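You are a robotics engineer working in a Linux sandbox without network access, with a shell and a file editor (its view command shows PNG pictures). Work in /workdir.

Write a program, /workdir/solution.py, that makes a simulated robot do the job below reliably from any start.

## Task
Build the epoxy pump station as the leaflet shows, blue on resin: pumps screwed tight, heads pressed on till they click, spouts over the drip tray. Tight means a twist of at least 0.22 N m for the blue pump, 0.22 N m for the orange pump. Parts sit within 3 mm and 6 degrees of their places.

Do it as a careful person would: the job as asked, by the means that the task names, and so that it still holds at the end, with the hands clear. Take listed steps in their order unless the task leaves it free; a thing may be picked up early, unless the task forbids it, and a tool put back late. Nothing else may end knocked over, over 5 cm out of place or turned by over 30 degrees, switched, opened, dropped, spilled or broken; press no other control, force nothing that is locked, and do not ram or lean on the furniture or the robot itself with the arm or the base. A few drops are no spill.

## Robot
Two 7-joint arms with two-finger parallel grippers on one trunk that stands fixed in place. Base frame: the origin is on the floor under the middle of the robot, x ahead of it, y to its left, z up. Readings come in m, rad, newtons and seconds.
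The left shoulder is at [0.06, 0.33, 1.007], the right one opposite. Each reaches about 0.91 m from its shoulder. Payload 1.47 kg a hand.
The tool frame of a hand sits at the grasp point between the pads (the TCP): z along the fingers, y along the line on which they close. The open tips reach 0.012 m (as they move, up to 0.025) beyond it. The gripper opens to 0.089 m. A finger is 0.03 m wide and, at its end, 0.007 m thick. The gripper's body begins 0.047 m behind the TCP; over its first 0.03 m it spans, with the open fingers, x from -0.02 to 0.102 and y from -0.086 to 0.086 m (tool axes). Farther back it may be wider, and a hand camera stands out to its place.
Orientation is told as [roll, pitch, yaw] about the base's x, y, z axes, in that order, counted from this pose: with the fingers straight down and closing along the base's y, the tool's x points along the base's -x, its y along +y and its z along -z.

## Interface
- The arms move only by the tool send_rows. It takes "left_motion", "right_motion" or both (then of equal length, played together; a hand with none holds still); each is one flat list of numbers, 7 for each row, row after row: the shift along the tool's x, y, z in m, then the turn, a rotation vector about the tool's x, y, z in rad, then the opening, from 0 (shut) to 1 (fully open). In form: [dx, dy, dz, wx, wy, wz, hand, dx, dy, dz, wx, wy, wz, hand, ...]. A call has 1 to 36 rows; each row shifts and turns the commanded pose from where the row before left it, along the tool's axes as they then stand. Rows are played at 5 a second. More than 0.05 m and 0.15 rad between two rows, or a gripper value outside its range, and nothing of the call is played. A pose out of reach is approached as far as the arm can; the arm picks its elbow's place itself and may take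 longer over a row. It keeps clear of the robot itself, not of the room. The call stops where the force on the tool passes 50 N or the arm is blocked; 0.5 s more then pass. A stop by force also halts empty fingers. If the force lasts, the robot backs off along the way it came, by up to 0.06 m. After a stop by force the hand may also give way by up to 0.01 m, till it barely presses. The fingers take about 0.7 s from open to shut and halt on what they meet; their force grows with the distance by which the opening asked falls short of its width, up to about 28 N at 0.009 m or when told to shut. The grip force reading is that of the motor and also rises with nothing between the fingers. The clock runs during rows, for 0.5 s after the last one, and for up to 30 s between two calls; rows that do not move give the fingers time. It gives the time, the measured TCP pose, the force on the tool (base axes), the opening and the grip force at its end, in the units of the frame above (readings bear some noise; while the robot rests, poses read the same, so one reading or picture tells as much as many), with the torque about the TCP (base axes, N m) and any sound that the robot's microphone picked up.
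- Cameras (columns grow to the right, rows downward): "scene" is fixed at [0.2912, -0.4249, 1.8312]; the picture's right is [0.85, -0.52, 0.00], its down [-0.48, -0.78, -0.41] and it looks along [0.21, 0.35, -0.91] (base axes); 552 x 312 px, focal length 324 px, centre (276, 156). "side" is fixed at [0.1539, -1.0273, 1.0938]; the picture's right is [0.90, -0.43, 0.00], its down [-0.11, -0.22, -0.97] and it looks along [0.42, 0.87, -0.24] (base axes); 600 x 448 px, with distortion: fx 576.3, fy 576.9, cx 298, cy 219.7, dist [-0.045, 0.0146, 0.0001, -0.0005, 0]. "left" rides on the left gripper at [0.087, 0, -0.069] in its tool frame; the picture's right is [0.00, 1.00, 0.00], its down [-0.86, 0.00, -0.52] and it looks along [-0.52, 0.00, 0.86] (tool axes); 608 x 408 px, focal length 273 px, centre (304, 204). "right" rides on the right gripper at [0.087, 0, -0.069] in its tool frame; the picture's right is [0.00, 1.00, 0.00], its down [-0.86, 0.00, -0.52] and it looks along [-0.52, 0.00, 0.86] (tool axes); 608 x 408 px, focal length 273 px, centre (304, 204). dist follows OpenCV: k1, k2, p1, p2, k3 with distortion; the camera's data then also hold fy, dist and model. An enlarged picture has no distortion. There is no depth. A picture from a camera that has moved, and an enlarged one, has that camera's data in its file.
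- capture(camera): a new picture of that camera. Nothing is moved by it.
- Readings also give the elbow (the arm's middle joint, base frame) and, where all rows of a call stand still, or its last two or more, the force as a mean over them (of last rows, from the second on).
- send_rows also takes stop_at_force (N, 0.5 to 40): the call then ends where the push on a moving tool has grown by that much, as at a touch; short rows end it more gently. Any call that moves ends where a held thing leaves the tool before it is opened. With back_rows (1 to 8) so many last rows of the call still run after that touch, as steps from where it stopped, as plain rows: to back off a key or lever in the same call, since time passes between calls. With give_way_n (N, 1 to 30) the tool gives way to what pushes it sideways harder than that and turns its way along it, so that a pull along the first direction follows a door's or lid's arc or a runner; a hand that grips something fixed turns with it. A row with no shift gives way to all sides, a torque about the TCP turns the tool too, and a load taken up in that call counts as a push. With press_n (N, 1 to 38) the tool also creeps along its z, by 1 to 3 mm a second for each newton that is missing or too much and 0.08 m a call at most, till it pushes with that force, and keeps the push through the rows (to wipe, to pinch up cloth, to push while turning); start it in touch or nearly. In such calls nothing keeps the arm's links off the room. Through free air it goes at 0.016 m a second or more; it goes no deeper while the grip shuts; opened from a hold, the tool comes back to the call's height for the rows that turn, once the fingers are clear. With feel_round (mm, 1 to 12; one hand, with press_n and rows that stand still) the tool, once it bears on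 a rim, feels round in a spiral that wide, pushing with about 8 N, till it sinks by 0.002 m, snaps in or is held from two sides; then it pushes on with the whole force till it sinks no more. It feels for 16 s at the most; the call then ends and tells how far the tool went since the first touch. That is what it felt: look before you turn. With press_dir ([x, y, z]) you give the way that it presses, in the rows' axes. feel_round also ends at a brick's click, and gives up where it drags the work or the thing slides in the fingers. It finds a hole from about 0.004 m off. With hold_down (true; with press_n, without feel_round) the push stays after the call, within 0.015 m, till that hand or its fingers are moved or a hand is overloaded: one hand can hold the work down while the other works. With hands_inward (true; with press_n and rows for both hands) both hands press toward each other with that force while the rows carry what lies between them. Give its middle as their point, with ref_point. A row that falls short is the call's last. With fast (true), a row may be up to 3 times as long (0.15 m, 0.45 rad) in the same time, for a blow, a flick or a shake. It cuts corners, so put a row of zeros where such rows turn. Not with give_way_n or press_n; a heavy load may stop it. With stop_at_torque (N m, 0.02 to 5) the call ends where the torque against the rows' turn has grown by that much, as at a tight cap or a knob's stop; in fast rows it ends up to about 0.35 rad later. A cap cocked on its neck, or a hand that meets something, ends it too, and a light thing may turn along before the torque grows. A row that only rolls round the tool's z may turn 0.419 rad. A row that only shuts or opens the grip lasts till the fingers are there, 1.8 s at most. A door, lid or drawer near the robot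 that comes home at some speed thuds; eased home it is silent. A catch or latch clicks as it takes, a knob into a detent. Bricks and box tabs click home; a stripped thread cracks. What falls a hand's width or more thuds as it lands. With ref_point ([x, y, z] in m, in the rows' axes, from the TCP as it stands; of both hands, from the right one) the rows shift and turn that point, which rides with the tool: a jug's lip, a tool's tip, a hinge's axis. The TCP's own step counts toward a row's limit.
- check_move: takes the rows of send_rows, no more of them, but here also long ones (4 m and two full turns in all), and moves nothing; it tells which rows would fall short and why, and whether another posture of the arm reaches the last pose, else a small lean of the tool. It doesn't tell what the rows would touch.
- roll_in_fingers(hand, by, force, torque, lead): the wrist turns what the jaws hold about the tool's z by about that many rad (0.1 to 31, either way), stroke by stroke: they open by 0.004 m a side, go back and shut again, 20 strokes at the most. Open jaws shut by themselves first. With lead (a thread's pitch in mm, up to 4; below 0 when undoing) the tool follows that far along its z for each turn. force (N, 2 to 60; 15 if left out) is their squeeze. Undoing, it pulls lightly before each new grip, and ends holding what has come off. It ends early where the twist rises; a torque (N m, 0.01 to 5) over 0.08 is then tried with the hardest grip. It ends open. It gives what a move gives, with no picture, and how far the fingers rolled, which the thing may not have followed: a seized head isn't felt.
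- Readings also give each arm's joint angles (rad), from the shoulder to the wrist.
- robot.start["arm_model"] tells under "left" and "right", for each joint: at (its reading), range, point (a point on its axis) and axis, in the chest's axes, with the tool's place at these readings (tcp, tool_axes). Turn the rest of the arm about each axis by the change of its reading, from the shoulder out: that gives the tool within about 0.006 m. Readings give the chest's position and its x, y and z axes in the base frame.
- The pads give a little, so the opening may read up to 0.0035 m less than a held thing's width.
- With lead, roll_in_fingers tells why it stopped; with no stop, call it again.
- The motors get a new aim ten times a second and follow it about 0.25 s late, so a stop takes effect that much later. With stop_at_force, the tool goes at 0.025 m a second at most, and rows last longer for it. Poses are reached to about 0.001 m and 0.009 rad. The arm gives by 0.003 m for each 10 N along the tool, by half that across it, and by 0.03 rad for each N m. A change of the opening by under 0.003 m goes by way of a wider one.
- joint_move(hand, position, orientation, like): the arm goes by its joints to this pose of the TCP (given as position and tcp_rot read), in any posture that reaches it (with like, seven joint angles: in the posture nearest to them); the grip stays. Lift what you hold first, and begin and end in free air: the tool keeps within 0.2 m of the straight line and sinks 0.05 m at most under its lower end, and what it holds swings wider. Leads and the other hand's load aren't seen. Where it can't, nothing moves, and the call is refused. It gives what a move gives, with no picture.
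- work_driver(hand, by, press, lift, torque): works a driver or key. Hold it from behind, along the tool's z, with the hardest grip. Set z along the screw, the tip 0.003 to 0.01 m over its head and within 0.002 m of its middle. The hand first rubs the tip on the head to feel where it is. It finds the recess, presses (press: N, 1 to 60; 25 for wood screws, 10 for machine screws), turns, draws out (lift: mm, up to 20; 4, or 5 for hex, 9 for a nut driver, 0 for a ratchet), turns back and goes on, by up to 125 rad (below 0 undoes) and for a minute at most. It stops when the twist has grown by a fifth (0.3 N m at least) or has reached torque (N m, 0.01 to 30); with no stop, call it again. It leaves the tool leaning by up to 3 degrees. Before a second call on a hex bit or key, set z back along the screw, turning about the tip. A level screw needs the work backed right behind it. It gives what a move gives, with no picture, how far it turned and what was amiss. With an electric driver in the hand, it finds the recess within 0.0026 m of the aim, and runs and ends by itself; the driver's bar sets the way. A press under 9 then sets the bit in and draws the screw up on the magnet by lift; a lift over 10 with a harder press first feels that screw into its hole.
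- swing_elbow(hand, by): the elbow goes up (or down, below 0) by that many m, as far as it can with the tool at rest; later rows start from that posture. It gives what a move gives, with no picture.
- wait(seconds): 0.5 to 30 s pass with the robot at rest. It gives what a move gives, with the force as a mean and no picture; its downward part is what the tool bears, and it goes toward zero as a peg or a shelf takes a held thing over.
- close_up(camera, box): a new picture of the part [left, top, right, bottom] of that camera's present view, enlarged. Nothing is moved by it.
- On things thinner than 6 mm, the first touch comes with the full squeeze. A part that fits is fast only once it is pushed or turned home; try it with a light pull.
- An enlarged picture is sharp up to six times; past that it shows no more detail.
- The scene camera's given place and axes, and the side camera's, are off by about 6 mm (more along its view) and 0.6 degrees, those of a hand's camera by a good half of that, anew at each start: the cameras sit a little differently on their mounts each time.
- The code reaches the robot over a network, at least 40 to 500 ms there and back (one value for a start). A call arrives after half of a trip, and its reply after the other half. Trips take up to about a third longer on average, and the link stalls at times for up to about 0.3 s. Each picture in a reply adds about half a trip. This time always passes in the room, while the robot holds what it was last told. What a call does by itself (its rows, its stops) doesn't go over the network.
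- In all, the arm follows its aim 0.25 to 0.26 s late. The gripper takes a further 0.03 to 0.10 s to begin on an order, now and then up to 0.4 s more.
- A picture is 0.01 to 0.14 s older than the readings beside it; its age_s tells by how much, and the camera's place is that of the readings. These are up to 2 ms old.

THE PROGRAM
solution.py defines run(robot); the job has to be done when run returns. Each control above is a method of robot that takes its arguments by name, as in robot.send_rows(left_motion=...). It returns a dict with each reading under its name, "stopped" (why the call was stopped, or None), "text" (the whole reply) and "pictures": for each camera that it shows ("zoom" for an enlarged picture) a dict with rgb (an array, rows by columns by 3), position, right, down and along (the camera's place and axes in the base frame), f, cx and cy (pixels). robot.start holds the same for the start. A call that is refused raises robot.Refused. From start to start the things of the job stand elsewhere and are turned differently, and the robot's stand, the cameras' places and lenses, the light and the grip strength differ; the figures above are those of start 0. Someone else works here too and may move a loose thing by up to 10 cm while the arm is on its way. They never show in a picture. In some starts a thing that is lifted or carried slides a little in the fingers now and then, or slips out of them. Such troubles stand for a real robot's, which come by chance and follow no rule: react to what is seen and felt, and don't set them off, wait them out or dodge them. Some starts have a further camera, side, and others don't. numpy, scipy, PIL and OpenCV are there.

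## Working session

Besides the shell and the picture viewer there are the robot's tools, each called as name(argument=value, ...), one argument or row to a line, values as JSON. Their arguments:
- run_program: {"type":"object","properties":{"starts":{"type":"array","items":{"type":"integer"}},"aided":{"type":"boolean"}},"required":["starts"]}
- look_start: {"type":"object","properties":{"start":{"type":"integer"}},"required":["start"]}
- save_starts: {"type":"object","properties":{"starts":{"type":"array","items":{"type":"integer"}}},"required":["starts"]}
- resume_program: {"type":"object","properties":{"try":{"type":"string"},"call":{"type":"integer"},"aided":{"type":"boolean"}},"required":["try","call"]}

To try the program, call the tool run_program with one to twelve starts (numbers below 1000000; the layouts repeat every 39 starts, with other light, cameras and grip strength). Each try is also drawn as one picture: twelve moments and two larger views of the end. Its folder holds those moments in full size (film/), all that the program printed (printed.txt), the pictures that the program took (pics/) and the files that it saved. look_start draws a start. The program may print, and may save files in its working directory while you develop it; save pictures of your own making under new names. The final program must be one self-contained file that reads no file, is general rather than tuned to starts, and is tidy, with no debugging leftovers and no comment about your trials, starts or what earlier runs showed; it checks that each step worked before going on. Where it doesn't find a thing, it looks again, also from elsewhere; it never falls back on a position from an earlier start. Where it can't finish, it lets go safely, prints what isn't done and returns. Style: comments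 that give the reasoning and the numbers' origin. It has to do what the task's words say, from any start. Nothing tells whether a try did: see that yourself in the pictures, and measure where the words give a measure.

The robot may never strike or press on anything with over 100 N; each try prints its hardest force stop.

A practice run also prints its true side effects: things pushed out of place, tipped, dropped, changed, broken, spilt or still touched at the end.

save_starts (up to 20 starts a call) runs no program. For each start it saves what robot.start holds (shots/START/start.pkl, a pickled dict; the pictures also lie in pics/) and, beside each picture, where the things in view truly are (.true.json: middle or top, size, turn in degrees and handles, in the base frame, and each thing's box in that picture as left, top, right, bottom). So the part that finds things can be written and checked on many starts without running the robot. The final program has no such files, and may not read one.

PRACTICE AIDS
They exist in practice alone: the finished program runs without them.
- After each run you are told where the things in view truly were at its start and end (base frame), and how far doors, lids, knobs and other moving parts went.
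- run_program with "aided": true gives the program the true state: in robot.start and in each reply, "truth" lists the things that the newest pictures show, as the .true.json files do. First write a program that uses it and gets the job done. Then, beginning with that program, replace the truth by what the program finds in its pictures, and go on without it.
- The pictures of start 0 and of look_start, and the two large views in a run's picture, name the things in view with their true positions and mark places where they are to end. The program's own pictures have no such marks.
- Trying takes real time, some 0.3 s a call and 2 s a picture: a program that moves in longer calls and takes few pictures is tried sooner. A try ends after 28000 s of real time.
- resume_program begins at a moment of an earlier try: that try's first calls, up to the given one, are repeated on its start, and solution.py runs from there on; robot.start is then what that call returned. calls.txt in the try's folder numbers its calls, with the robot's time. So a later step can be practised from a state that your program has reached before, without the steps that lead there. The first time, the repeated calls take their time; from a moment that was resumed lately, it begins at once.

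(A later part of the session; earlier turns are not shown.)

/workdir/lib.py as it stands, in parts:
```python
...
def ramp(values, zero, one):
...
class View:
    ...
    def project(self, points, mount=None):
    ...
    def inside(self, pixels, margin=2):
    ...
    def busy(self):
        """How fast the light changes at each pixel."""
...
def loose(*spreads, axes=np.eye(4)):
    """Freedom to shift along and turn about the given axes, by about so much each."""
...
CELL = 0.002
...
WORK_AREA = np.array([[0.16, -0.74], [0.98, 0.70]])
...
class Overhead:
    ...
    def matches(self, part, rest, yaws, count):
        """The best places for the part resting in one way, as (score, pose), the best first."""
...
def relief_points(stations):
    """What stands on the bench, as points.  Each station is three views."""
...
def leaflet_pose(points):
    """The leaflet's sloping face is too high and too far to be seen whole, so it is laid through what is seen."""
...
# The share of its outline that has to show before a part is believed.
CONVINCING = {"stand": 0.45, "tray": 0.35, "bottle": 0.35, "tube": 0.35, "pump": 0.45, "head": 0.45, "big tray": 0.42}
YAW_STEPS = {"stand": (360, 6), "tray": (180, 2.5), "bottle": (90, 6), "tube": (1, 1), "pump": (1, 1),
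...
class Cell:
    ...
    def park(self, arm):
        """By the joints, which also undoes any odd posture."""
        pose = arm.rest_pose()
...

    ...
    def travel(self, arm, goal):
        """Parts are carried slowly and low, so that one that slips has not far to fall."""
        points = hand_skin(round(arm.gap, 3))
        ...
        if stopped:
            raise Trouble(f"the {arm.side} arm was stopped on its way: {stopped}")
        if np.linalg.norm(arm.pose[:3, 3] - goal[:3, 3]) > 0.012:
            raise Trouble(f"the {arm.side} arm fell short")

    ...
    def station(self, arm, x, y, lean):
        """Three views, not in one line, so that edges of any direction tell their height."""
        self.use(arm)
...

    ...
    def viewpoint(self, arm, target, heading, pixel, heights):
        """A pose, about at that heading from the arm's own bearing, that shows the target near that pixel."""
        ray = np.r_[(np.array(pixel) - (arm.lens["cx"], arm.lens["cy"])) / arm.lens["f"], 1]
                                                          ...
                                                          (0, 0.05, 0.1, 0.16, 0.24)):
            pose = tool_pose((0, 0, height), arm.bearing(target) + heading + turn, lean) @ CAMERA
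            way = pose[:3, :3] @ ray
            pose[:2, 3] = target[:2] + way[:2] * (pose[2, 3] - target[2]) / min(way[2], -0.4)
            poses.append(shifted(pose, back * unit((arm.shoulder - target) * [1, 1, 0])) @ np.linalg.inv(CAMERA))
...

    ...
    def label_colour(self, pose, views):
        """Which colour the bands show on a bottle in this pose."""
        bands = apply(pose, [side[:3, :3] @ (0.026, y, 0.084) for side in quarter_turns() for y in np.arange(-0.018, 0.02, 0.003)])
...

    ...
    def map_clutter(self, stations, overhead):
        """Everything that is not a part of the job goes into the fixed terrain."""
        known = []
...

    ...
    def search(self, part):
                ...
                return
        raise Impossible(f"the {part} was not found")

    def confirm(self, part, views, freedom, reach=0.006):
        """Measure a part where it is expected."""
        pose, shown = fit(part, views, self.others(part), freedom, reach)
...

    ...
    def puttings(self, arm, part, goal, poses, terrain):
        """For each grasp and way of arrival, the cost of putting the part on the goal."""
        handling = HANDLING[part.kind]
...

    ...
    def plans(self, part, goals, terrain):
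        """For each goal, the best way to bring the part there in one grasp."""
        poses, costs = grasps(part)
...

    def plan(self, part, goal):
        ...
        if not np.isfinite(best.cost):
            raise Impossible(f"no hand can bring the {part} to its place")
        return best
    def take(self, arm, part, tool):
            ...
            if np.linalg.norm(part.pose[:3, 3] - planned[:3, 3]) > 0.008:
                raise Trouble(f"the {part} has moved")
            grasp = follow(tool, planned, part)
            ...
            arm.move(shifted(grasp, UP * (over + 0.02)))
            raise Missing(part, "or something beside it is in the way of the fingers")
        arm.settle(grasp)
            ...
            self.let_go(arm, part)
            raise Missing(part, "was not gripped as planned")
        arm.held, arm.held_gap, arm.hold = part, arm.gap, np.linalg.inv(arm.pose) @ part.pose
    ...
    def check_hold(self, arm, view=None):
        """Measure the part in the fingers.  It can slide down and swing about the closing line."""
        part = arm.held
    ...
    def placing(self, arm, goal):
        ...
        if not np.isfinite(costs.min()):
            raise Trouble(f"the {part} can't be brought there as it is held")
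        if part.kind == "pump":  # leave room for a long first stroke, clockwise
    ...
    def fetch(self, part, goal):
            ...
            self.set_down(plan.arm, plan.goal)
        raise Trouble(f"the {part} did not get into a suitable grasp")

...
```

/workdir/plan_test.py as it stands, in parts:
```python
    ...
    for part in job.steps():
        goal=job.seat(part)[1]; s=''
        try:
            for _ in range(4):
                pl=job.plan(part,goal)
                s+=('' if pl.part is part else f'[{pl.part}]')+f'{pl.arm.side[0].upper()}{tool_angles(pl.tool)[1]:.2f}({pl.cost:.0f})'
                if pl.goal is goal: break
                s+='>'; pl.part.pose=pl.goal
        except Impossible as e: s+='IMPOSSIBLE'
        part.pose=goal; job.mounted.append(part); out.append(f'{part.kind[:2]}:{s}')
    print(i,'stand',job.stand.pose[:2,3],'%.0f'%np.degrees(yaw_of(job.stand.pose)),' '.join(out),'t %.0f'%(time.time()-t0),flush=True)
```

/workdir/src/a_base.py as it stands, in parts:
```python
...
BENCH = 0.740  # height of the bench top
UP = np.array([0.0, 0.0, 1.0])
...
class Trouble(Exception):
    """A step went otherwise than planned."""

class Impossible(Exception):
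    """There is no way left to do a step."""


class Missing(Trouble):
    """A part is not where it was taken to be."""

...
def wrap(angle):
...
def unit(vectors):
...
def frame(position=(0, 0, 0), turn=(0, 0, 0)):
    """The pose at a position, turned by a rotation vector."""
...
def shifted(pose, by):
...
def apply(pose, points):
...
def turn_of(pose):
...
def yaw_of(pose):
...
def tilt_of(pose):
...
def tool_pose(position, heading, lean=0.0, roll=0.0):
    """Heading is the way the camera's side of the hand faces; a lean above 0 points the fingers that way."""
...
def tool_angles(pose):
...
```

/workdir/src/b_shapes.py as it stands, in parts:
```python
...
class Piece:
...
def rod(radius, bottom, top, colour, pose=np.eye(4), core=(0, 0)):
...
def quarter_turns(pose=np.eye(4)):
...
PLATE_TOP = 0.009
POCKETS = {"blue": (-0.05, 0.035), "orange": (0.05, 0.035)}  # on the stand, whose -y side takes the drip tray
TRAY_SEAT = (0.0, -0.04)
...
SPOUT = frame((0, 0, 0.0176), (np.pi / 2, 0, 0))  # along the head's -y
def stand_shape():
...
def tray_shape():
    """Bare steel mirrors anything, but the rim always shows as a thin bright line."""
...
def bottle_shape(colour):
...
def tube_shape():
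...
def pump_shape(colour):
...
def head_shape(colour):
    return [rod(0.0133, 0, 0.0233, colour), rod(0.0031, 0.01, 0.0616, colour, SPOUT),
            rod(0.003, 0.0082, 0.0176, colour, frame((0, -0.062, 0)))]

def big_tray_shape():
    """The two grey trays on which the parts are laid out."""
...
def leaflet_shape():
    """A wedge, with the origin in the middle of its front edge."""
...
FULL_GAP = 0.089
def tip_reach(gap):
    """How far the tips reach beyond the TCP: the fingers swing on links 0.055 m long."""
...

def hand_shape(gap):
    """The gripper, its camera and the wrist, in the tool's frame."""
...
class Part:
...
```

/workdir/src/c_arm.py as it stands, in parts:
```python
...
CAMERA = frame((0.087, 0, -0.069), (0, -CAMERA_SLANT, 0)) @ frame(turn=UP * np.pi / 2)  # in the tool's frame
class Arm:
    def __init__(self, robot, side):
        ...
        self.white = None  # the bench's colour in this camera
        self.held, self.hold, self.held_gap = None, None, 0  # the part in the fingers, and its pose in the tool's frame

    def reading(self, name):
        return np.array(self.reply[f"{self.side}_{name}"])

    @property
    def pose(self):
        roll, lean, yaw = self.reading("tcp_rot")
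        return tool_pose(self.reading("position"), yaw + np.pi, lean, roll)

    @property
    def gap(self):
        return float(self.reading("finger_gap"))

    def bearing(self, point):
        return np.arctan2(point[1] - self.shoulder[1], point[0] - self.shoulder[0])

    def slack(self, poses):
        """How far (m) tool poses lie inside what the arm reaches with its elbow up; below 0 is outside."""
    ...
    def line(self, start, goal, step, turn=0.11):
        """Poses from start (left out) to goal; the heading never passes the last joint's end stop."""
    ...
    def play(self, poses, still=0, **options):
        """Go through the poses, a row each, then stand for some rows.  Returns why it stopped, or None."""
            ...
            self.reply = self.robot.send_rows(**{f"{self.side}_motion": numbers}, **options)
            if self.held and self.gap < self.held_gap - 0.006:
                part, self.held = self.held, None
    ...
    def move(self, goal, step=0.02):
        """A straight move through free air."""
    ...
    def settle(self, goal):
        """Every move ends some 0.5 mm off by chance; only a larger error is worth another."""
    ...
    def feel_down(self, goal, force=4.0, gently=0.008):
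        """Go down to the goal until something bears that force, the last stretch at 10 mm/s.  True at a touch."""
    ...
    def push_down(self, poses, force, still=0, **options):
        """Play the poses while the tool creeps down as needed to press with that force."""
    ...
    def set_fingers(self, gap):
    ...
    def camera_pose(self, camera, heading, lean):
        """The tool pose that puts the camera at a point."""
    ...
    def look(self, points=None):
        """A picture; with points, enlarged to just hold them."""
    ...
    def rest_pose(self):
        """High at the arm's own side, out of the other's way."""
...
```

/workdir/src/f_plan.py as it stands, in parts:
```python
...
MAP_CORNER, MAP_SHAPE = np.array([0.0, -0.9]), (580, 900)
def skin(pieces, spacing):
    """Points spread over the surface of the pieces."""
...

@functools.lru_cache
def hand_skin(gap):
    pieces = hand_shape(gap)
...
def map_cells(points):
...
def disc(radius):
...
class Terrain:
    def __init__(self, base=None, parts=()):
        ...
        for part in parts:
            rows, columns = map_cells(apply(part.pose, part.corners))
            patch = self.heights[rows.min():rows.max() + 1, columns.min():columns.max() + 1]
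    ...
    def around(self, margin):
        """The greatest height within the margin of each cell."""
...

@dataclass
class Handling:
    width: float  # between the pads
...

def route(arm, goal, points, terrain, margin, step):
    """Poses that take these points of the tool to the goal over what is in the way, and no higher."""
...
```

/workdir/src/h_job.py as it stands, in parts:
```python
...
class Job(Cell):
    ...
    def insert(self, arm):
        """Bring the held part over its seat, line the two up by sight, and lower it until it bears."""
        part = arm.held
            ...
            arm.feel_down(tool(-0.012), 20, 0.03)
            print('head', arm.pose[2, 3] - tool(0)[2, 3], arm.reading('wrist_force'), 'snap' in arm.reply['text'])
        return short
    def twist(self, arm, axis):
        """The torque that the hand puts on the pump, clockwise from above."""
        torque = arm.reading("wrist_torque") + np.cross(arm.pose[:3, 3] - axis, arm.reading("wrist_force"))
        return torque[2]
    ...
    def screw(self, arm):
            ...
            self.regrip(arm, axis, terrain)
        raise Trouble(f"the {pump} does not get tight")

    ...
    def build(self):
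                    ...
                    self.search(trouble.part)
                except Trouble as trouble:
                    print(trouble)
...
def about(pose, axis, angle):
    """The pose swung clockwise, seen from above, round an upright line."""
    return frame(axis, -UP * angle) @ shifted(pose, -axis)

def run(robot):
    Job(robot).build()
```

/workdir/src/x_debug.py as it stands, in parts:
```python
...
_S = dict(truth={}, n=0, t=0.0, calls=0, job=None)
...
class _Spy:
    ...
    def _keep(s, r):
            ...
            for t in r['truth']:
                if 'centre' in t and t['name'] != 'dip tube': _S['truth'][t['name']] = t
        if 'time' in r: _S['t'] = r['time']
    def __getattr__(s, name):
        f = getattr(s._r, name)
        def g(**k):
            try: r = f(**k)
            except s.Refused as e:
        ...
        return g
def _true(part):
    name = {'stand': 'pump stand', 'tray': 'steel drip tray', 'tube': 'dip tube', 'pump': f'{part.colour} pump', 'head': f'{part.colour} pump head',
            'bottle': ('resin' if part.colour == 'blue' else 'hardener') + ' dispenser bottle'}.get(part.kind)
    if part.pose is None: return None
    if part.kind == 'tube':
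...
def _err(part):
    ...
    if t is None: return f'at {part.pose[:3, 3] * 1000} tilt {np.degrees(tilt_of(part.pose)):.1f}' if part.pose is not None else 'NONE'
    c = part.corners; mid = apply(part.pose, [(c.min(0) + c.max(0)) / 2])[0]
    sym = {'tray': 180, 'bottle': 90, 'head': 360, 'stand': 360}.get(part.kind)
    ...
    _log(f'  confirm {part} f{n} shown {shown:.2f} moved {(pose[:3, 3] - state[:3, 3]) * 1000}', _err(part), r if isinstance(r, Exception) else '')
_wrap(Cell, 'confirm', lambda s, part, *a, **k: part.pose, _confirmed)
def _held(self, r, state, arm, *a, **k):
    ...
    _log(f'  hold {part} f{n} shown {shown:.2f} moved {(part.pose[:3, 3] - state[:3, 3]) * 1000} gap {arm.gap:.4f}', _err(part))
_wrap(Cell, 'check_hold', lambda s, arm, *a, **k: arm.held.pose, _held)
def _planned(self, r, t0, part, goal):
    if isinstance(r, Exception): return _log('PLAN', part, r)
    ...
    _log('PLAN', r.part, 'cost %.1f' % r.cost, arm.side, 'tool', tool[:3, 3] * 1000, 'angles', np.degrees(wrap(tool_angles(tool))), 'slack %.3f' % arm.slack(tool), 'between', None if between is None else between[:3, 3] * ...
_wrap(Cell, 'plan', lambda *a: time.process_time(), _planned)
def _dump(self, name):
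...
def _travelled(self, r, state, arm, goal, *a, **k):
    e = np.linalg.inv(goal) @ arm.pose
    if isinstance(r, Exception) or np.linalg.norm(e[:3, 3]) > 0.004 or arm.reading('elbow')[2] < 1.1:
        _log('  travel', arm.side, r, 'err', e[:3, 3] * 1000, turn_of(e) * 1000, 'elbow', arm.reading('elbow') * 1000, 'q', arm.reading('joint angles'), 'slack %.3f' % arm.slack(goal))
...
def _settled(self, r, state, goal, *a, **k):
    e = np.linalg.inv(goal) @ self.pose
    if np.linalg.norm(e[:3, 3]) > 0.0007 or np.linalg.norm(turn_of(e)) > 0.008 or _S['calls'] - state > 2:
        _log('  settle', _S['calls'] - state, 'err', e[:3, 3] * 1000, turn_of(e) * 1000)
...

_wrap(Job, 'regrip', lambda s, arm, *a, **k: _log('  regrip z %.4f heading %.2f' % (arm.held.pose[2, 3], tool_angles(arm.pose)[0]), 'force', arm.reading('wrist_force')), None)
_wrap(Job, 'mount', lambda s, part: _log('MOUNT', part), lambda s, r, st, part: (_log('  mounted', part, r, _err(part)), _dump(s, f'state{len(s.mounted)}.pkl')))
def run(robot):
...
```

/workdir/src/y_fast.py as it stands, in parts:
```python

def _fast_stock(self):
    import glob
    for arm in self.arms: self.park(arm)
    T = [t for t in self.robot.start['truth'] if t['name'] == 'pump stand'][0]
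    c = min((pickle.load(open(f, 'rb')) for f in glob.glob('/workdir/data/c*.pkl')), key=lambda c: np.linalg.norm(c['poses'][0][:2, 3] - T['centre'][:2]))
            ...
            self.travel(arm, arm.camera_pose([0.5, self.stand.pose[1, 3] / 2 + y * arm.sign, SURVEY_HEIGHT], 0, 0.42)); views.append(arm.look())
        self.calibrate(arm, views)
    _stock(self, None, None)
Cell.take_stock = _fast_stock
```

```bash
cd /workdir && python - <<'EOF'
p='src/a_base.py'; s=open(p).read()
s=s.replace('''class Impossible(Exception):
    """There is no way left to do a step."""


''','')
open(p,'w').write(s)

p='src/b_shapes.py'; s=open(p).read()
s=s.replace('''            rod(0.003, 0.0082, 0.0176, colour, frame((0, -0.062, 0)))]''','''            rod(0.003, 0.0082, 0.0176, colour, frame((0, -0.062, 0)))]''')
s=s.replace('''    @property
    def middle(self):
        corners = apply(self.pose, self.corners)
        return (corners.min(0) + corners.max(0)) / 2
''','''    @property
    def placed(self):
        return apply(self.pose, self.corners)

    @property
    def middle(self):
        return (self.placed.min(0) + self.placed.max(0)) / 2

    @property
    def fallen(self):
        """By how many quarter turns it is off upright."""
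        return round(tilt_of(self.pose) / (np.pi / 2))
''')
open(p,'w').write(s)

p='src/c_arm.py'; s=open(p).read()
s=s.replace('''        self.held, self.hold, self.held_gap = None, None, 0  # the part in the fingers, and its pose in the tool's frame
''','''        self.held, self.hold, self.held_gap = None, None, 0  # the part in the fingers, and its pose in the tool's frame
        self.snaps = 0  # how many the microphone has picked up
''').replace('''            if self.held and self.gap <''','''            self.snaps += "heard: snap" in self.reply["text"]
            if self.held and self.gap <''')
open(p,'w').write(s)

p='src/f_plan.py'; s=open(p).read()
a=s.index("@dataclass\nclass Handling"); b=s.index("def route(")
s=s[:a]+'''def both_ways(*angles):
    return (*angles, *(-angle for angle in angles))


@dataclass(eq=False)
class Grip:
    """A way to take a part: some axis of it lies between the pads, and the hand may lean about the closing line."""
    width: float  # between the pads
    opening: float  # on the way to it
    release: float  # on the way from it
    tips: tuple  # heights along the axis for the lowest corner of the fingers, the best first
    inset: float  # how far up the pads the axis should cross their middle
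    leans: tuple = (0, 0.15, 0.3, 0.45, 0.6, 0.8, -0.2, -0.4, -0.6, -0.8)
    headings: tuple = (0,)
    offsets: tuple = (0,)  # from the axis, along the heading
    by_spout: bool = False  # the axis is the spout's, not the part's own
    drop: float = 0.0  # the fingers are in the way this far above the seat

    @property
    def axis(self):
        return SPOUT if self.by_spout else np.eye(4)


@dataclass
class Handling:
    symmetry: int  # turns about its axis that leave it the same
    entry: float  # how far above its seat it begins to engage
    grips: list  # for the standing part, then for the fallen one
    rests: list  # ways to lie after a fall: a tilt about y, after a spin about its axis
    tilts: tuple = ()  # from which it drops upright by itself; they let the hand lean further
    lift: float = 0.02


SIDEWAYS = np.pi / 2
SPOUT_DIP = 0.165  # a head on its side rolls until the spout's end, 0.062 m out, has sunk by 0.01 m
# The grips on standing parts are deep, so that a part that slides a little in them is not lost.
HANDLING = {
    "tray": Handling(2, 0.004, [Grip(0.050, 0.064, 0.057, (0.005, 0.009), 0, offsets=(0, -0.025, 0.025))],
                     [], [(tilt, 0, 0) for tilt in both_ways(0.1, 0.2)]),
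    "bottle": Handling(4, 0.034, [Grip(0.052, 0.072, 0.062, (0.062, 0.072, 0.085), 0.018),
                                  Grip(0.052, 0.072, 0.066, (0.055, 0.07), 0.014, both_ways(0.6, 0.8, 1.0, SIDEWAYS))],
                       [(SIDEWAYS, 0)]),
    # A tube stands in a socket, or lies on its flange and its tip.  From there it goes straight into the bottle.
    "tube": Handling(24, 0.110, [Grip(0.012, 0.030, 0.022, (0.1145,), 0.008),
                                 Grip(0.012, 0.030, 0.030, (0.116,), 0.008, both_ways(1.49)),
                                 Grip(0.026, 0.042, 0.042, (0.091,), -0.001, both_ways(0.7, 0.85), drop=0.018)],
                     [(1.489, 0)], lift=0.05),
    # A pump lies on its collar, or on that and the edge of its neck.
    "pump": Handling(24, 0.021, [Grip(0.037, 0.052, 0.047, (0.004, 0.009, 0.013), 0.006),
                                 Grip(0.037, 0.052, 0.052, (0.003,), 0.006, both_ways(0.6, 0.8, 1.0, 1.2, SIDEWAYS, 1.8))],
                     [(SIDEWAYS, 0), (1.83, 0)], [(0, tilt, 0) for tilt in both_ways(0.25)]),
    # Upside down, a head is laid on its side by the body; from there it is stood up by the spout.
    "head": Handling(1, 0.011, [Grip(0.027, 0.042, 0.037, (0.003, 0.009, 0.014), 0.006,
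                                     headings=both_ways(*(SIDEWAYS + 0.35 * np.arange(-2, 3)))),
                                Grip(0.027, 0.042, 0.042, (0, -0.003), 0, both_ways(2.2, 2.4),
                                     both_ways(SPOUT_DIP, np.pi - SPOUT_DIP)),
                                Grip(0.0062, 0.018, 0.016, (0.018,), 0.004, both_ways(SIDEWAYS, SIDEWAYS + SPOUT_DIP),
                                     tuple(np.arange(24) * np.pi / 12), by_spout=True)],
                     [(SIDEWAYS, SPOUT_DIP), (-SIDEWAYS, -SPOUT_DIP), (np.pi, 0)],
                     [(0, tilt, 0) for tilt in both_ways(0.35, 0.5)]),
}


def rests(part, fallen):
    """The part on the bench, so many quarter turns off upright, in each way that it can stay like that."""
    ways = HANDLING[part.kind].rests if fallen else [(0, 0)]
    poses = [frame(turn=(0, tilt, 0)) @ frame(turn=UP * spin) for tilt, spin in ways if round(abs(tilt) / SIDEWAYS) == fallen]
    return [shifted(pose, UP * (BENCH - apply(pose, part.corners)[:, 2].min())) for pose in poses]


def likenesses(part, pose):
    """The poses in which the part is in the same place."""
    count = HANDLING[part.kind].symmetry
    return np.array([pose @ frame(turn=UP * 2 * np.pi * k / count) for k in range(count)])


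def arrivals(part, goal):
    """The poses in which the part may be let go on the goal, and their costs."""
    poses = likenesses(part, goal)
    if tilt_of(goal) > 0.1 or goal[2, 3] > BENCH + 0.015:
        return poses, np.zeros(len(poses))
    tilts = [(0, 0, 0), *HANDLING[part.kind].tilts]
    costs = np.repeat(8 * np.linalg.norm(tilts, axis=1), len(poses))
    poses = np.array([pose @ frame(turn=tilt) for tilt in tilts for pose in poses])
    poses[:, 2, 3] += goal[2, 3] - apply(poses, part.corners)[..., 2].min(1)
    return poses, costs


@functools.lru_cache
def grasps(grip, pieces):
    """The tool poses, in the part's frame, at which only the pads touch it, and their costs."""
    poses, costs = [], []
    for heading, offset, lean, tip in itertools.product(grip.headings, grip.offsets, grip.leans, grip.tips):
        ahead = offset + grip.inset * np.sin(lean)
        tips = [ahead * np.cos(heading), ahead * np.sin(heading), tip + 0.015 * abs(np.sin(lean))]
        pose = grip.axis @ tool_pose(tips, heading, lean) @ frame(-UP * tip_reach(grip.width))
        points = apply(pose, hand_skin(grip.width + 0.006))
        if not any(((points @ piece.planes[:, :3].T + piece.planes[:, 3]).max(1) < 0.0008).any() for piece in pieces):
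            poses.append(pose)
            costs.append(40 * abs(offset) + 150 * abs(tip - grip.tips[0]) + abs(np.sin(2 * heading)) / 2)
    return np.array(poses), np.array(costs)


def rate(arm, poses, gaps, terrain, rise):
    """What it costs to work at these tool poses, coming from that far above; infinite where it can't be done.

    The fingers move between the two gaps there.
    """
    flat = poses.reshape(-1, 4, 4)
    points = np.vstack([hand_skin(max(gaps)), *(finger.corners for finger in hand_shape(min(gaps))[:2])])
    slack = np.minimum(arm.slack(flat), arm.slack(shifted(flat, UP * rise)))
    facing = np.sum(flat[:, :3, 0] * unit((flat[:, :3, 3] - arm.shoulder) * [1, 1, 0]), -1)
    cost = np.where(slack > 0, ramp(slack, 0.04, 0) + 0.15 * (1 - facing) + 6 * (1 + flat[:, 2, 2]), np.inf)
    cost[flat[:, 2, 2] > -0.4] = np.inf  # the map of heights knows nothing of the forearm
    usable = np.flatnonzero(np.isfinite(cost))
    for some in np.array_split(usable, len(usable) // 200 + 1):
        headrooms = terrain.headroom(flat[some], points, (0, 0.002, 0.006, 0.012, 0.024))
        for headroom, penalty in zip(headrooms, (np.inf, 2.0, 1.5, 0.8, 0.3)):
            cost[some] += np.where(headroom < 0.001, penalty, 0)
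    return cost.reshape(poses.shape[:-2])


'''+s[b:]
s=s.replace("map_cells(apply(part.pose, part.corners))","map_cells(part.placed)")
open(p,'w').write(s)
p='src/b_shapes.py'; s=open(p).read()
s=s.replace("def hand_shape(gap):","@functools.lru_cache\ndef hand_shape(gap):")
open(p,'w').write(s)
EOF
cat > src/g_cell.py <<'EOF'


# ---------------------------------------------------------------------------
# The bench: what is where
# ---------------------------------------------------------------------------

# How far a part may be from where it was last seen, or from where it should be.
FLAT = loose(0.006, 0.006, 0, 0, 0, 0.08)
STANDING = loose(0.006, 0.006, 0.001, 0.004, 0.004, 0.08)
MOUNTED = loose(0.002, 0.002, 0.0005, 0.004, 0.004, 0.01)
JUST_PUT = loose(0.002, 0.002, 0.002, 0.01, 0.01, 0.03)
ANY_WAY = loose(0.006, 0.006, 0.004, 0.08, 0.08, 0.08)
# The share of its outline that has to show before a part is believed.
CONVINCING = {"stand": 0.45, "tray": 0.35, "bottle": 0.35, "tube": 0.35, "pump": 0.45, "head": 0.45, "big tray": 0.42}
# Degrees: the span of turns that look different from above, and the step by which they are tried.
YAW_STEPS = {"stand": (360, 6), "tray": (180, 2.5), "bottle": (90, 6), "tube": (1, 1), "pump": (1, 1),
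             "head": (360, 5), "big tray": (180, 2)}
SURVEY_HEIGHT = 1.16  # of the camera; the fingers then pass over the leaflet's top, at 1.005
# Heights of each part's foot over the stand's plate, when home.
SEAT_HEIGHTS = {"tray": 0, "bottle": 0, "tube": 0.0123, "pump": 0.1095, "head": 0.1595}
THREAD = 0.0095  # a pump first bears this far above its seat: a good three turns of 3 mm


class Bench:
    def __init__(self, robot):
        self.robot = robot
        self.arms = [Arm(robot, "left"), Arm(robot, "right")]
        self.busy = None  # the arm that is out over the bench
        self.stand = Part("stand", "", stand_shape())
        self.tray = Part("tray", "", tray_shape())
        self.bottles = {colour: Part("bottle", colour, bottle_shape(colour)) for colour in POCKETS}
        self.tubes = {colour: Part("tube", colour, tube_shape()) for colour in POCKETS}  # alike but for their bottle
        self.pumps = {colour: Part("pump", colour, pump_shape(colour)) for colour in POCKETS}
        self.heads = {colour: Part("head", colour, head_shape(colour)) for colour in POCKETS}
        # The plainest to see come first, so that the others aren't sought in their places.
        self.parts = [self.stand, self.tray, *self.bottles.values(), *self.tubes.values(),
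                      *self.heads.values(), *self.pumps.values()]
        self.mounted = []  # the parts that are done, and ride on the stand
        self.lost = []  # the parts that are not where they were last seen
        self.fixed = Terrain()  # all that is no part of the job
        self.floor = np.zeros(MAP_SHAPE, np.uint8)  # where a part may be set down
        self.shifts = itertools.cycle((0, 0.06, -0.06))
        self.calibrated = False

    def others(self, *without):
        return [part for part in self.parts if part.pose is not None and part not in (*without, *self.lost)]

    def terrain(self, *without):
        return Terrain(self.fixed, self.others(*without))

    def beneath(self, part):
        below = {"tube": self.bottles, "pump": self.tubes, "head": self.pumps}.get(part.kind)
        return below[part.colour] if below else self.stand

    def seat(self, part):
        """Where the part belongs: on the axis of what is beneath it, turned as the stand is."""
        pose = self.stand.pose @ frame((*POCKETS.get(part.colour, TRAY_SEAT), PLATE_TOP + SEAT_HEIGHTS[part.kind]))
        below = self.beneath(part)
        if below in self.mounted:
            pose[:2, 3] = apply(below.pose, [UP * below.corners[:, 2].max()])[0, :2]
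        return pose

    def place(self, part, pose):
        for rider in self.mounted if part is self.stand else ():
            rider.pose = pose @ np.linalg.inv(part.pose) @ rider.pose
        part.pose = pose

    # ----- moving -----

    def park(self, arm):
        """By the joints, which also undoes any odd posture."""
        pose = arm.rest_pose()
        if arm.pose[2, 3] < 1.06:
            self.travel(arm, pose)
        try:
            arm.reply = self.robot.joint_move(hand=arm.side, position=pose[:3, 3].tolist(),
                                              orientation=[0.0, 0.0, float(wrap(tool_angles(pose)[0] - np.pi))],
                                              like=[-0.7, -0.4, 0, 2.0, 0, 1.5, 0])
        except self.robot.Refused:
            self.travel(arm, pose)

    def use(self, arm):
        """Only one arm is over the bench at a time."""
        if self.busy not in (None, arm):
            self.park(self.busy)
        self.busy = arm

    def travel(self, arm, goal):
        """Parts are carried slowly and low, so that one that slips has not far to fall."""
        points = hand_skin(round(arm.gap, 3))
        if arm.held:
            points = np.vstack([points, apply(arm.hold, skin(arm.held.pieces, 0.006))])
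        margin, step = (0.016, 0.02) if arm.held else (0.03, 0.04)
        # A lost part may be anywhere around its last place; the finished station is 0.2 m high.
        unknown = [Part("", "", [rod(0.22, 0, 0.2, None)], frame((*part.pose[:2, 3], BENCH))) for part in self.lost]
        terrain = Terrain(self.terrain(arm.held), unknown)
        stopped = arm.play(route(arm, goal, points, terrain, margin, step), still=1)
        if stopped:
            raise Trouble(f"the {arm.side} arm was stopped on its way: {stopped}")
        if np.linalg.norm(arm.pose[:3, 3] - goal[:3, 3]) > 0.012:
            raise Trouble(f"the {arm.side} arm fell short")

    # ----- looking -----

    def use_for_looking(self, arm):
        self.use(arm)
        if arm.opening < FULL_GAP:
            arm.set_fingers(FULL_GAP)

    def arm_for(self, point):
        return self.busy if point[1] * self.busy.sign > -0.1 else self.arms[int(point[1] < 0)]

    def station(self, arm, x, y):
        """Three views, not in one line, so that edges of any direction tell their height."""
        self.use_for_looking(arm)
        views = []
        for dx, dy in ((-0.03, 0.06), (0.03, 0), (-0.03, -0.06)):
            self.travel(arm, arm.camera_pose([x + dx, y + dy * arm.sign, SURVEY_HEIGHT], 0, 0.42 if x < 0.55 else 0.6))
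            views.append(arm.look())
        return views

    def survey(self):
        """Six stations that cover the bench, each time from a little elsewhere."""
        shift = next(self.shifts)
        left, right = self.arms
        places = ((left, 0.46, 0.4), (left, 0.65, 0.36), (left, 0.46, 0),
                  (right, 0.46, -0.4), (right, 0.65, -0.36), (right, 0.63, 0))
        return [self.station(arm, x + shift / 3, y + shift) for arm, x, y in places]

    def viewpoint(self, arm, target, heading, pixel, height):
        """A pose, about at that heading from the arm's own bearing, that shows the target near that pixel."""
        ray = np.r_[(np.array(pixel) - (arm.lens["cx"], arm.lens["cy"])) / arm.lens["f"], 1]
        poses, costs = [], []
        for turn, lean, back in itertools.product((0, *both_ways(0.3, 0.6)), np.arange(0, 0.8, 0.15), (0, 0.05, 0.1, 0.16, 0.24)):
            pose = tool_pose((0, 0, height), arm.bearing(target) + heading + turn, lean)
            pose = frame((0, 0, height)) @ shifted(pose, -pose[:3, 3]) @ shifted(CAMERA, -CAMERA[:3, 3])
            way = pose[:3, :3] @ ray
            pose[:2, 3] = target[:2] + way[:2] * (pose[2, 3] - target[2]) / min(way[2], -0.4)
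            poses.append(shifted(pose, back * unit((arm.shoulder - target) * [1, 1, 0])) @ np.linalg.inv(CAMERA))
            costs.append(abs(turn) + abs(lean - 0.35) + 6 * back)
        poses = np.array(poses)
        u, v = arm.pixels(poses, target[None])[:, 0].T
        usable = (arm.slack(poses) > 0.005) & (poses[:, 1, 3] * arm.sign > -0.3) & (abs(u - 304) < 250) & (abs(v - 140) < 100)
        usable[usable] = self.terrain().headroom(poses[usable], hand_skin(FULL_GAP), [0.03])[0] > 0.02
        return poses[np.argmin(np.where(usable, costs, np.inf))] if usable.any() else None

    def close_views(self, arm, points, height=1.1):
        """Enlarged pictures of the points, with the hand turned both ways and from both sides."""
        self.use_for_looking(arm)
        views = []
        for heading, pixel in ((-1.7, (304, 170)), (0, (130, 130)), (0, (480, 130)), (1.7, (304, 170))):
            pose = self.viewpoint(arm, (points.min(0) + points.max(0)) / 2, heading, pixel, height)
            if pose is not None:
                self.travel(arm, pose)
                views.append(arm.look(points))
        return views

    def calibrate(self, views):
        """Find how each camera sits on its mount: only the right seat makes all views of the stand agree."""
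        (_, self.stand.pose), = Overhead(views).matches(self.stand, frame(UP * BENCH), np.radians(np.arange(0, 360, 6)), 1)
        for arm in self.arms[::-1]:
            own = [view for view in views if view.arm is arm] + self.close_views(arm, self.stand.placed)
            for reach in (0.014, 0.006, 0.003):
                self.stand.pose, shown = fit(self.stand, own, [], FLAT, reach, arm=arm)
            if shown < CONVINCING["stand"]:
                self.stand.pose, arm.mount = None, np.zeros(6)
                raise Trouble("the stand does not show clearly")
        self.calibrated = True

    def confirm(self, part, views, freedom, reach=0.006):
        """Measure a part where it is expected."""
        pose, shown = fit(part, views, self.others(part), freedom, reach)
        if shown < CONVINCING[part.kind]:
            raise Missing(part, "is not where it was")
        self.place(part, pose)

    # ----- finding -----

    def candidates(self, part, others, overhead, rest, count=5):
        """Places where the part may be, resting like that, as (merit, pose)."""
        span, step = (360, 5) if tilt_of(rest) > 0.1 else YAW_STEPS[part.kind]
        taken = Terrain(parts=others).heights
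        found = []
        for score, pose in overhead.matches(part, rest, np.radians(np.arange(0, span, step)), count):
            # Things may lie on the stand's plate or in the drip tray, but not inside each other.
            if score > (0.2 if part.kind == "stand" else 0.28) and taken[map_cells(pose[:3, 3])] < BENCH + 0.03:
                pose, shown = self.test(part, others, overhead.views, pose)
                found += [(score + shown, pose)] * (shown > 0.8 * CONVINCING[part.kind])
        return found

    def test(self, part, others, views, guess):
        """Fit the part near a guess, in the six nearest views that hold the place."""
        nearest = sorted(views, key=lambda view: np.linalg.norm(view.given[:2, 3] - guess[:2, 3]))
        views = [view for view in nearest if view.inside(view.project(guess[None, :3, 3]))[0]][:6]
        upright = loose(0.004, 0.004, 0.002, 0.01, 0.01, 0.06) if tilt_of(guess) < 0.1 else ANY_WAY
        return fit(part, views, others, FLAT if part.kind in ("stand", "big tray") else upright, 0.005, guess)

    def label_colour(self, pose, views):
        """Which colour the bands show on a bottle in this pose."""
        bands = apply(pose, [side[:3, :3] @ (0.026, y, 0.084) for side in quarter_turns() for y in np.arange(-0.018, 0.02, 0.003)])
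        warmth = 0
        for view in views:
            pixels = view.project(bands)
            facing = np.sum((bands - apply(pose, [UP * 0.084])) * unit(view.given[:3, 3] - bands), -1) > 0.012
            columns, rows = pixels[facing & view.inside(pixels)].round().astype(int).T
            warmth += np.clip(view.warmth[rows, columns], -0.2, 0.2).sum()
        return "orange" if warmth > 0 else "blue"

    def with_riders(self):
        """The stand and all that is on it, as one thing."""
        back = np.linalg.inv(self.stand.pose)
        return replace(self.stand, pieces=[Piece(apply(back @ part.pose, piece.corners), piece.colour)
                                           for part in (self.stand, *self.mounted) for piece in part.pieces])

    def find(self, part, overhead):
        """Find the part in these views: where it was, standing elsewhere, or else fallen.  True if it is found."""
        sought, others = (self.with_riders(), self.others(part, *self.mounted)) if part is self.stand else (part, self.others(part))

        def ranked(found):
            return [pose for _, pose in sorted(found, key=lambda entry: -entry[0])
                    if part.kind != "bottle" or self.label_colour(pose, overhead.views) == part.colour]

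        if part.pose is not None and part not in self.lost:
            pose, shown = self.test(sought, others, overhead.views, part.pose)
            if shown > CONVINCING[part.kind] + 0.1:
                self.place(part, pose)
                return True
            self.lost.append(part)
        found = self.candidates(sought, others, overhead, shifted(rests(part, 0)[0], UP * 0.002 * (part is not self.stand)))
        if part not in self.lost and ranked(found):
            part.pose = ranked(found)[0]
            return True
        if part is not self.stand:
            for rest, rise in itertools.product(rests(part, 0) + rests(part, 1) + rests(part, 2), (0.002, 0.01)):
                found += self.candidates(part, others, overhead, shifted(rest, UP * rise), 3) if tilt_of(rest) + rise > 0.005 else []
            for height in (0, THREAD):  # it may have dropped onto its seat
                pose, shown = self.test(part, others, overhead.views, shifted(self.seat(part), UP * height))
                found += [(0.5 + shown, pose)] * (shown > CONVINCING[part.kind])
        return self.examine(part, sought, others, ranked(found))

    def examine(self, part, sought, others, poses):
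        """From afar, the ways in which a part may lie look much alike; close views tell them apart."""
        for _ in range(3):
            if not poses:
                break
            middles = np.array([replace(sought, pose=pose).middle for pose in poses])
            near = np.linalg.norm(middles - middles[0], axis=1) < 0.06
            rivals, poses = list(itertools.compress(poses, near)), list(itertools.compress(poses, ~near))
            points = np.vstack([apply(pose, sought.corners) for pose in rivals])
            views = self.close_views(self.arm_for(middles[0]), points, max(1.06, points[:, 2].max() + 0.2))
            freedom = FLAT if part is self.stand else ANY_WAY
            pose, shown = max((fit(sought, views, others, freedom, 0.006, pose) for pose in rivals), key=lambda entry: entry[1])
            if shown > CONVINCING[part.kind]:
                self.place(part, pose)
                self.lost = [other for other in self.lost if other is not part]
                return True
        return False

    def map_clutter(self, stations, overhead):
        """Everything that is not a part of the job goes into the fixed terrain."""
        known, big_tray = [], Part("big tray", "", big_tray_shape())
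        for _, pose in sorted(self.candidates(big_tray, [], overhead, frame(UP * BENCH), 8), key=lambda entry: -entry[0]):
            if len(known) < 2 and all(np.linalg.norm(pose[:2, 3] - tray.pose[:2, 3]) > 0.18 for tray in known):
                known.append(replace(big_tray, pose=pose))
        # Between things that stand on the bench there is surely bench.
        footprints = np.vstack([thing.placed for thing in known + self.others()])
        cv2.fillConvexPoly(self.floor, cv2.convexHull(np.c_[map_cells(footprints)[::-1]].astype(np.int32)), 1)
        self.sockets += [Part("socket", "", [rod(0.01, 0, 0.042, None)], frame((*tube.pose[:2, 3], BENCH)))
                         for tube in self.others() if tube.kind == "tube" and not tube.fallen and tube.pose[2, 3] < BENCH + 0.008]
        points = relief_points(stations)
        leaflet = leaflet_pose(points)
        if leaflet is not None:
            known.append(Part("leaflet", "", leaflet_shape(), leaflet))
        self.fixed = Terrain(parts=known + self.sockets)
        explained = Terrain(self.fixed, self.others()).around(0.014)[map_cells(points)] > BENCH
        # The few points above all clutter (0.12 m high) and off the leaflet are false matches.
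        points = points[~explained & (points[:, 2] > BENCH + 0.012) & (points[:, 2] < BENCH + 0.15)]
        clutter = np.full(MAP_SHAPE, BENCH, np.float32)
        np.maximum.at(clutter, map_cells(points), points[:, 2] + 0.002)
        # Only edges were measured; closing the gaps between them fills in plain tops.
        clutter = cv2.morphologyEx(cv2.dilate(clutter, disc(0.002)), cv2.MORPH_CLOSE, disc(0.012))
        self.fixed.heights = np.maximum(self.fixed.heights, clutter)

    def take_stock(self):
        """Look over the whole bench, and find every part that is not yet mounted."""
        for arm in self.arms:
            self.park(arm)
        stations = self.survey()
        views = list(itertools.chain(*stations))
        if not self.calibrated:
            self.calibrate(views)
        overhead = Overhead(views)
        for part in self.parts:
            if part not in self.mounted:
                self.find(part, overhead)
        self.map_clutter(stations, overhead)

    def search(self, part):
        """Look for a lost part around its last place."""
        last = part.pose[:2, 3]
        views = self.station(self.arm_for(last), *np.clip(last + (0.03, 0), (0.47, -0.5), (0.65, 0.5)))
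        if not self.find(part, Overhead(views, np.clip([last - 0.25, last + 0.25], *WORK_AREA))):
            raise Trouble(f"the {part} was not found near its last place")
EOF
python - <<'EOF'
p='/workdir/src/g_cell.py'; s=open(p).read()
s=s.replace("""        self.fixed = Terrain()  # all that is no part of the job
""","""        self.sockets = []  # in which the tubes were found standing
        self.fixed = Terrain()  # all that is no part of the job
""")
s=s.replace("""            pose = tool_pose((0, 0, height), arm.bearing(target) + heading + turn, lean)
            pose = frame((0, 0, height)) @ shifted(pose, -pose[:3, 3]) @ shifted(CAMERA, -CAMERA[:3, 3])
""","""            pose = arm.camera_pose((0, 0, height), arm.bearing(target) + heading + turn, lean) @ CAMERA
""")
open(p,'w').write(s)
EOF
cat > src/h_hands.py <<'EOF'


# ---------------------------------------------------------------------------
# Taking a part and bringing it somewhere
# ---------------------------------------------------------------------------

DETOUR = 3.0  # the cost of one more carry, which is one more chance to lose a part


@dataclass
class Plan:
    cost: float
    part: Part = None
    arm: Arm = None
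    grip: Grip = None
    grasp: np.ndarray = None  # the tool's pose in the part's frame
    start: np.ndarray = None  # the likeness of the part's pose to which the grasp applies
    goal: np.ndarray = None

    def __lt__(self, other):
        return self.cost < other.cost


class Hands(Bench):
    def __init__(self, robot):
        super().__init__(robot)
        self.carry = None  # the plan last begun
        self.shunned = []  # tool poses with which a carry went wrong

    def puttings(self, arm, part, grip, goal, poses, terrain):
        """For each grasp and way of arrival, the cost of putting the part on the goal."""
        ends, costs = arrivals(part, goal)
        rise = 0.03
        if not replace(part, pose=goal).fallen:
            ends, rise = shifted(ends, UP * grip.drop), rise + HANDLING[part.kind].entry - grip.drop
        return costs + rate(arm, ends[None] @ poses[:, None], (grip.release, grip.width), terrain, rise)

    def plans(self, part, goals, terrain):
        """For each goal, the best way to bring the part there in one grasp."""
        grips = HANDLING[part.kind].grips
        starts, takings = likenesses(part, part.pose), []
        for arm, grip in itertools.product(self.arms, grips[1:] if part.fallen else grips[:1]):
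            poses, costs = grasps(grip, tuple(part.pieces))
            tools = starts[None] @ poses[:, None]
            costs = costs[:, None] + rate(arm, tools, (grip.opening, grip.width), terrain, 0.07)
            for side, tool in self.shunned:
                costs += 2 * (side == arm.side) * (np.abs(tools - tool)[..., :3, :] < (0.1, 0.1, 0.1, 0.02)).all((-1, -2))
            usable = np.isfinite(costs.min(1))
            if usable.any():
                takings.append((arm, grip, poses[usable], costs[usable].min(1), starts[costs[usable].argmin(1)]))
        for goal in goals:
            best = Plan(np.inf)
            for arm, grip, poses, costs, chosen in takings:
                totals = costs + self.puttings(arm, part, grip, goal, poses, terrain).min(1)
                k = np.argmin(totals)
                best = min(best, Plan(totals[k], part, arm, grip, poses[k], chosen[k], goal))
            yield best

    def free_spots(self, part, fallen, count, shun=()):
        """Poses for setting the part down for a moment; first those that are near, roomy and in both arms' reach."""
        terrain, spots = self.terrain(part), []
        for rest in rests(part, fallen):
            rest = shifted(rest, -replace(part, pose=rest).middle * [1, 1, 0])
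            radius = np.linalg.norm(apply(rest, part.corners)[:, :2], axis=1).max() + 0.012
            level = terrain.around(radius) - cv2.erode(terrain.heights, disc(radius)) < 0.001
            cells = np.argwhere(level & (terrain.heights < BENCH + 0.006) & (cv2.erode(self.floor, disc(0.02)) > 0))
            places = np.c_[MAP_CORNER + CELL * cells, terrain.heights[tuple(cells.T)] - BENCH]
            costs = np.max([np.linalg.norm((places - arm.shoulder)[:, :2], axis=1) for arm in self.arms], axis=0)
            costs += 2 * terrain.around(radius + 0.04)[tuple(cells.T)] + np.linalg.norm((places - part.middle)[:, :2], axis=1) / 2
            for place in shun:
                costs[np.linalg.norm((places - place)[:, :2], axis=1) < radius + 0.12] = np.inf
            for rank in range(count):
                if np.isfinite(costs).any():
                    place = places[np.argmin(costs)]
                    costs[np.linalg.norm(places - place, axis=1) < 0.07] = np.inf
                    span = 2 * np.pi / (1 if fallen else HANDLING[part.kind].symmetry)
                    spots += [(rank, frame(place, UP * yaw) @ rest) for yaw in np.arange(0, span, np.pi / 4)]
        return [pose for _, pose in sorted(spots, key=lambda entry: entry[0])]

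    def plan(self, part, goals):
        """The next carry: the part to one of the goals, or to where it can be taken better, or a neighbour aside."""
        terrain = self.terrain(part)
        best = min(self.plans(part, goals, terrain), default=Plan(np.inf))
        fair = 2 * DETOUR + 8 * bool(part.fallen)  # standing a part up always takes a leaning hand
        if best.cost < fair:
            return best
        for other in self.others(part, self.stand, *self.mounted, *self.tubes.values()):
            if min(np.linalg.norm(other.middle[:2] - place[:2, 3]) for place in (part.pose, *goals[:1])) < 0.17:
                freed = min(self.plans(part, goals, self.terrain(part, other)), default=Plan(np.inf))
                if freed.cost + DETOUR < best.cost:
                    spots = self.free_spots(other, other.fallen, 6, [part.middle, self.stand.middle])
                    aside = min(self.plans(other, spots, self.terrain(other)), default=Plan(np.inf))
                    best = min(best, replace(aside, cost=aside.cost / 2 + DETOUR + freed.cost))
        spots = self.free_spots(part, part.fallen, 8) if part.fallen or part.kind != "tube" else []
        for tried, plan in enumerate(self.plans(part, spots, terrain)):
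            if best.cost < fair + tried / 4:
                break
            if plan.cost + DETOUR < best.cost:
                onward = min(self.plans(replace(part, pose=plan.goal), goals[:24], terrain), default=Plan(np.inf))
                best = min(best, replace(plan, cost=plan.cost + DETOUR + onward.cost))
        if not np.isfinite(best.cost):
            raise Trouble(f"no hand can bring the {part} to its place")
        return best

    def reach(self, plan):
        """Bring the fingers round the part, measuring it anew on the way.  False if it has moved meanwhile."""
        arm, part, grip, self.carry = plan.arm, plan.part, plan.grip, plan
        self.use(arm)
        arm.set_fingers(grip.opening)
        part.pose, tool, views = plan.start, plan.start @ plan.grasp, []
        over = part.placed[:, 2].max() + 0.008 - apply(tool, hand_shape(grip.opening)[0].corners)[:, 2].min()
        self.travel(arm, shifted(tool, UP * max(0.07, over + 0.025)))
        for _ in range(2):
            views.append(arm.look(part.placed))
            self.confirm(part, views, STANDING if tilt_of(plan.start) < 0.03 else ANY_WAY, 0.008)
            if np.linalg.norm(part.pose[:3, 3] - plan.start[:3, 3]) > 0.008:
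                return False
            # The tool shifts and turns along with the part, but keeps its tilt.
            change, pads = part.pose @ np.linalg.inv(plan.start), apply(tool, [UP * tip_reach(grip.width)])
            grasp = frame(apply(change, pads)[0], UP * yaw_of(change)) @ shifted(tool, -pads[0])
            arm.settle(shifted(grasp, UP * over))
        if arm.feel_down(grasp, gently=0) and arm.pose[2, 3] > grasp[2, 3] + 0.003:
            arm.move(shifted(grasp, UP * (over + 0.02)))
            raise Missing(part, "or something beside it is in the way of the fingers")
        arm.settle(grasp)
        return True

    def shut(self, arm, part):
        grip = self.carry.grip
        arm.set_fingers(0)
        if abs(arm.gap - grip.width) > 0.003:
            self.let_go(arm, part)
            raise Missing(part, "was not gripped as planned")
        arm.held, arm.held_gap, arm.hold = part, arm.gap, np.linalg.inv(arm.pose) @ part.pose
        arm.hold[1, 3] -= apply(arm.hold @ grip.axis, [UP * (grip.tips[0] + 0.01)])[0, 1]  # the fingers centre it

    def check_hold(self, arm, view=None):
        """Measure the part in the fingers.  It can slide down and swing about the closing line."""
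        part = arm.held
        view = view or arm.look(part.placed)
        closing = arm.pose[:3, 1]
        pivot = part.pose[:3, 3] - apply(arm.pose, [UP * (tip_reach(arm.gap) - 0.008)])[0]
        freedom = np.c_[loose(0.0005, 0.0003, 0.0003, 0.004, 0, 0.004, axes=arm.pose), loose(0, 0, 0.003, 0, 0, 0),
                        0.02 * np.r_[np.cross(closing, pivot), closing]]
        pose, shown = fit(part, [view], self.others(part), freedom, 0.003)
        for slide in (0.004, 0.009, 0.015) if shown < 0.55 else ():
            other, more = fit(part, [view], self.others(part), freedom * 3, 0.006, shifted(part.pose, -UP * slide))
            if more > shown + 0.08:
                pose, shown = other, more
        if shown > 0.25:
            part.pose, arm.hold = pose, np.linalg.inv(arm.pose) @ pose

    def let_go(self, arm, part):
        """Open the fingers, draw them back along themselves, and rise clear of the part."""
        arm.held = None
        arm.set_fingers(self.carry.grip.release)
        back = arm.pose @ frame(-UP * 0.02)
        tips = apply(back, hand_shape(self.carry.grip.release)[0].corners)[:, 2].min()
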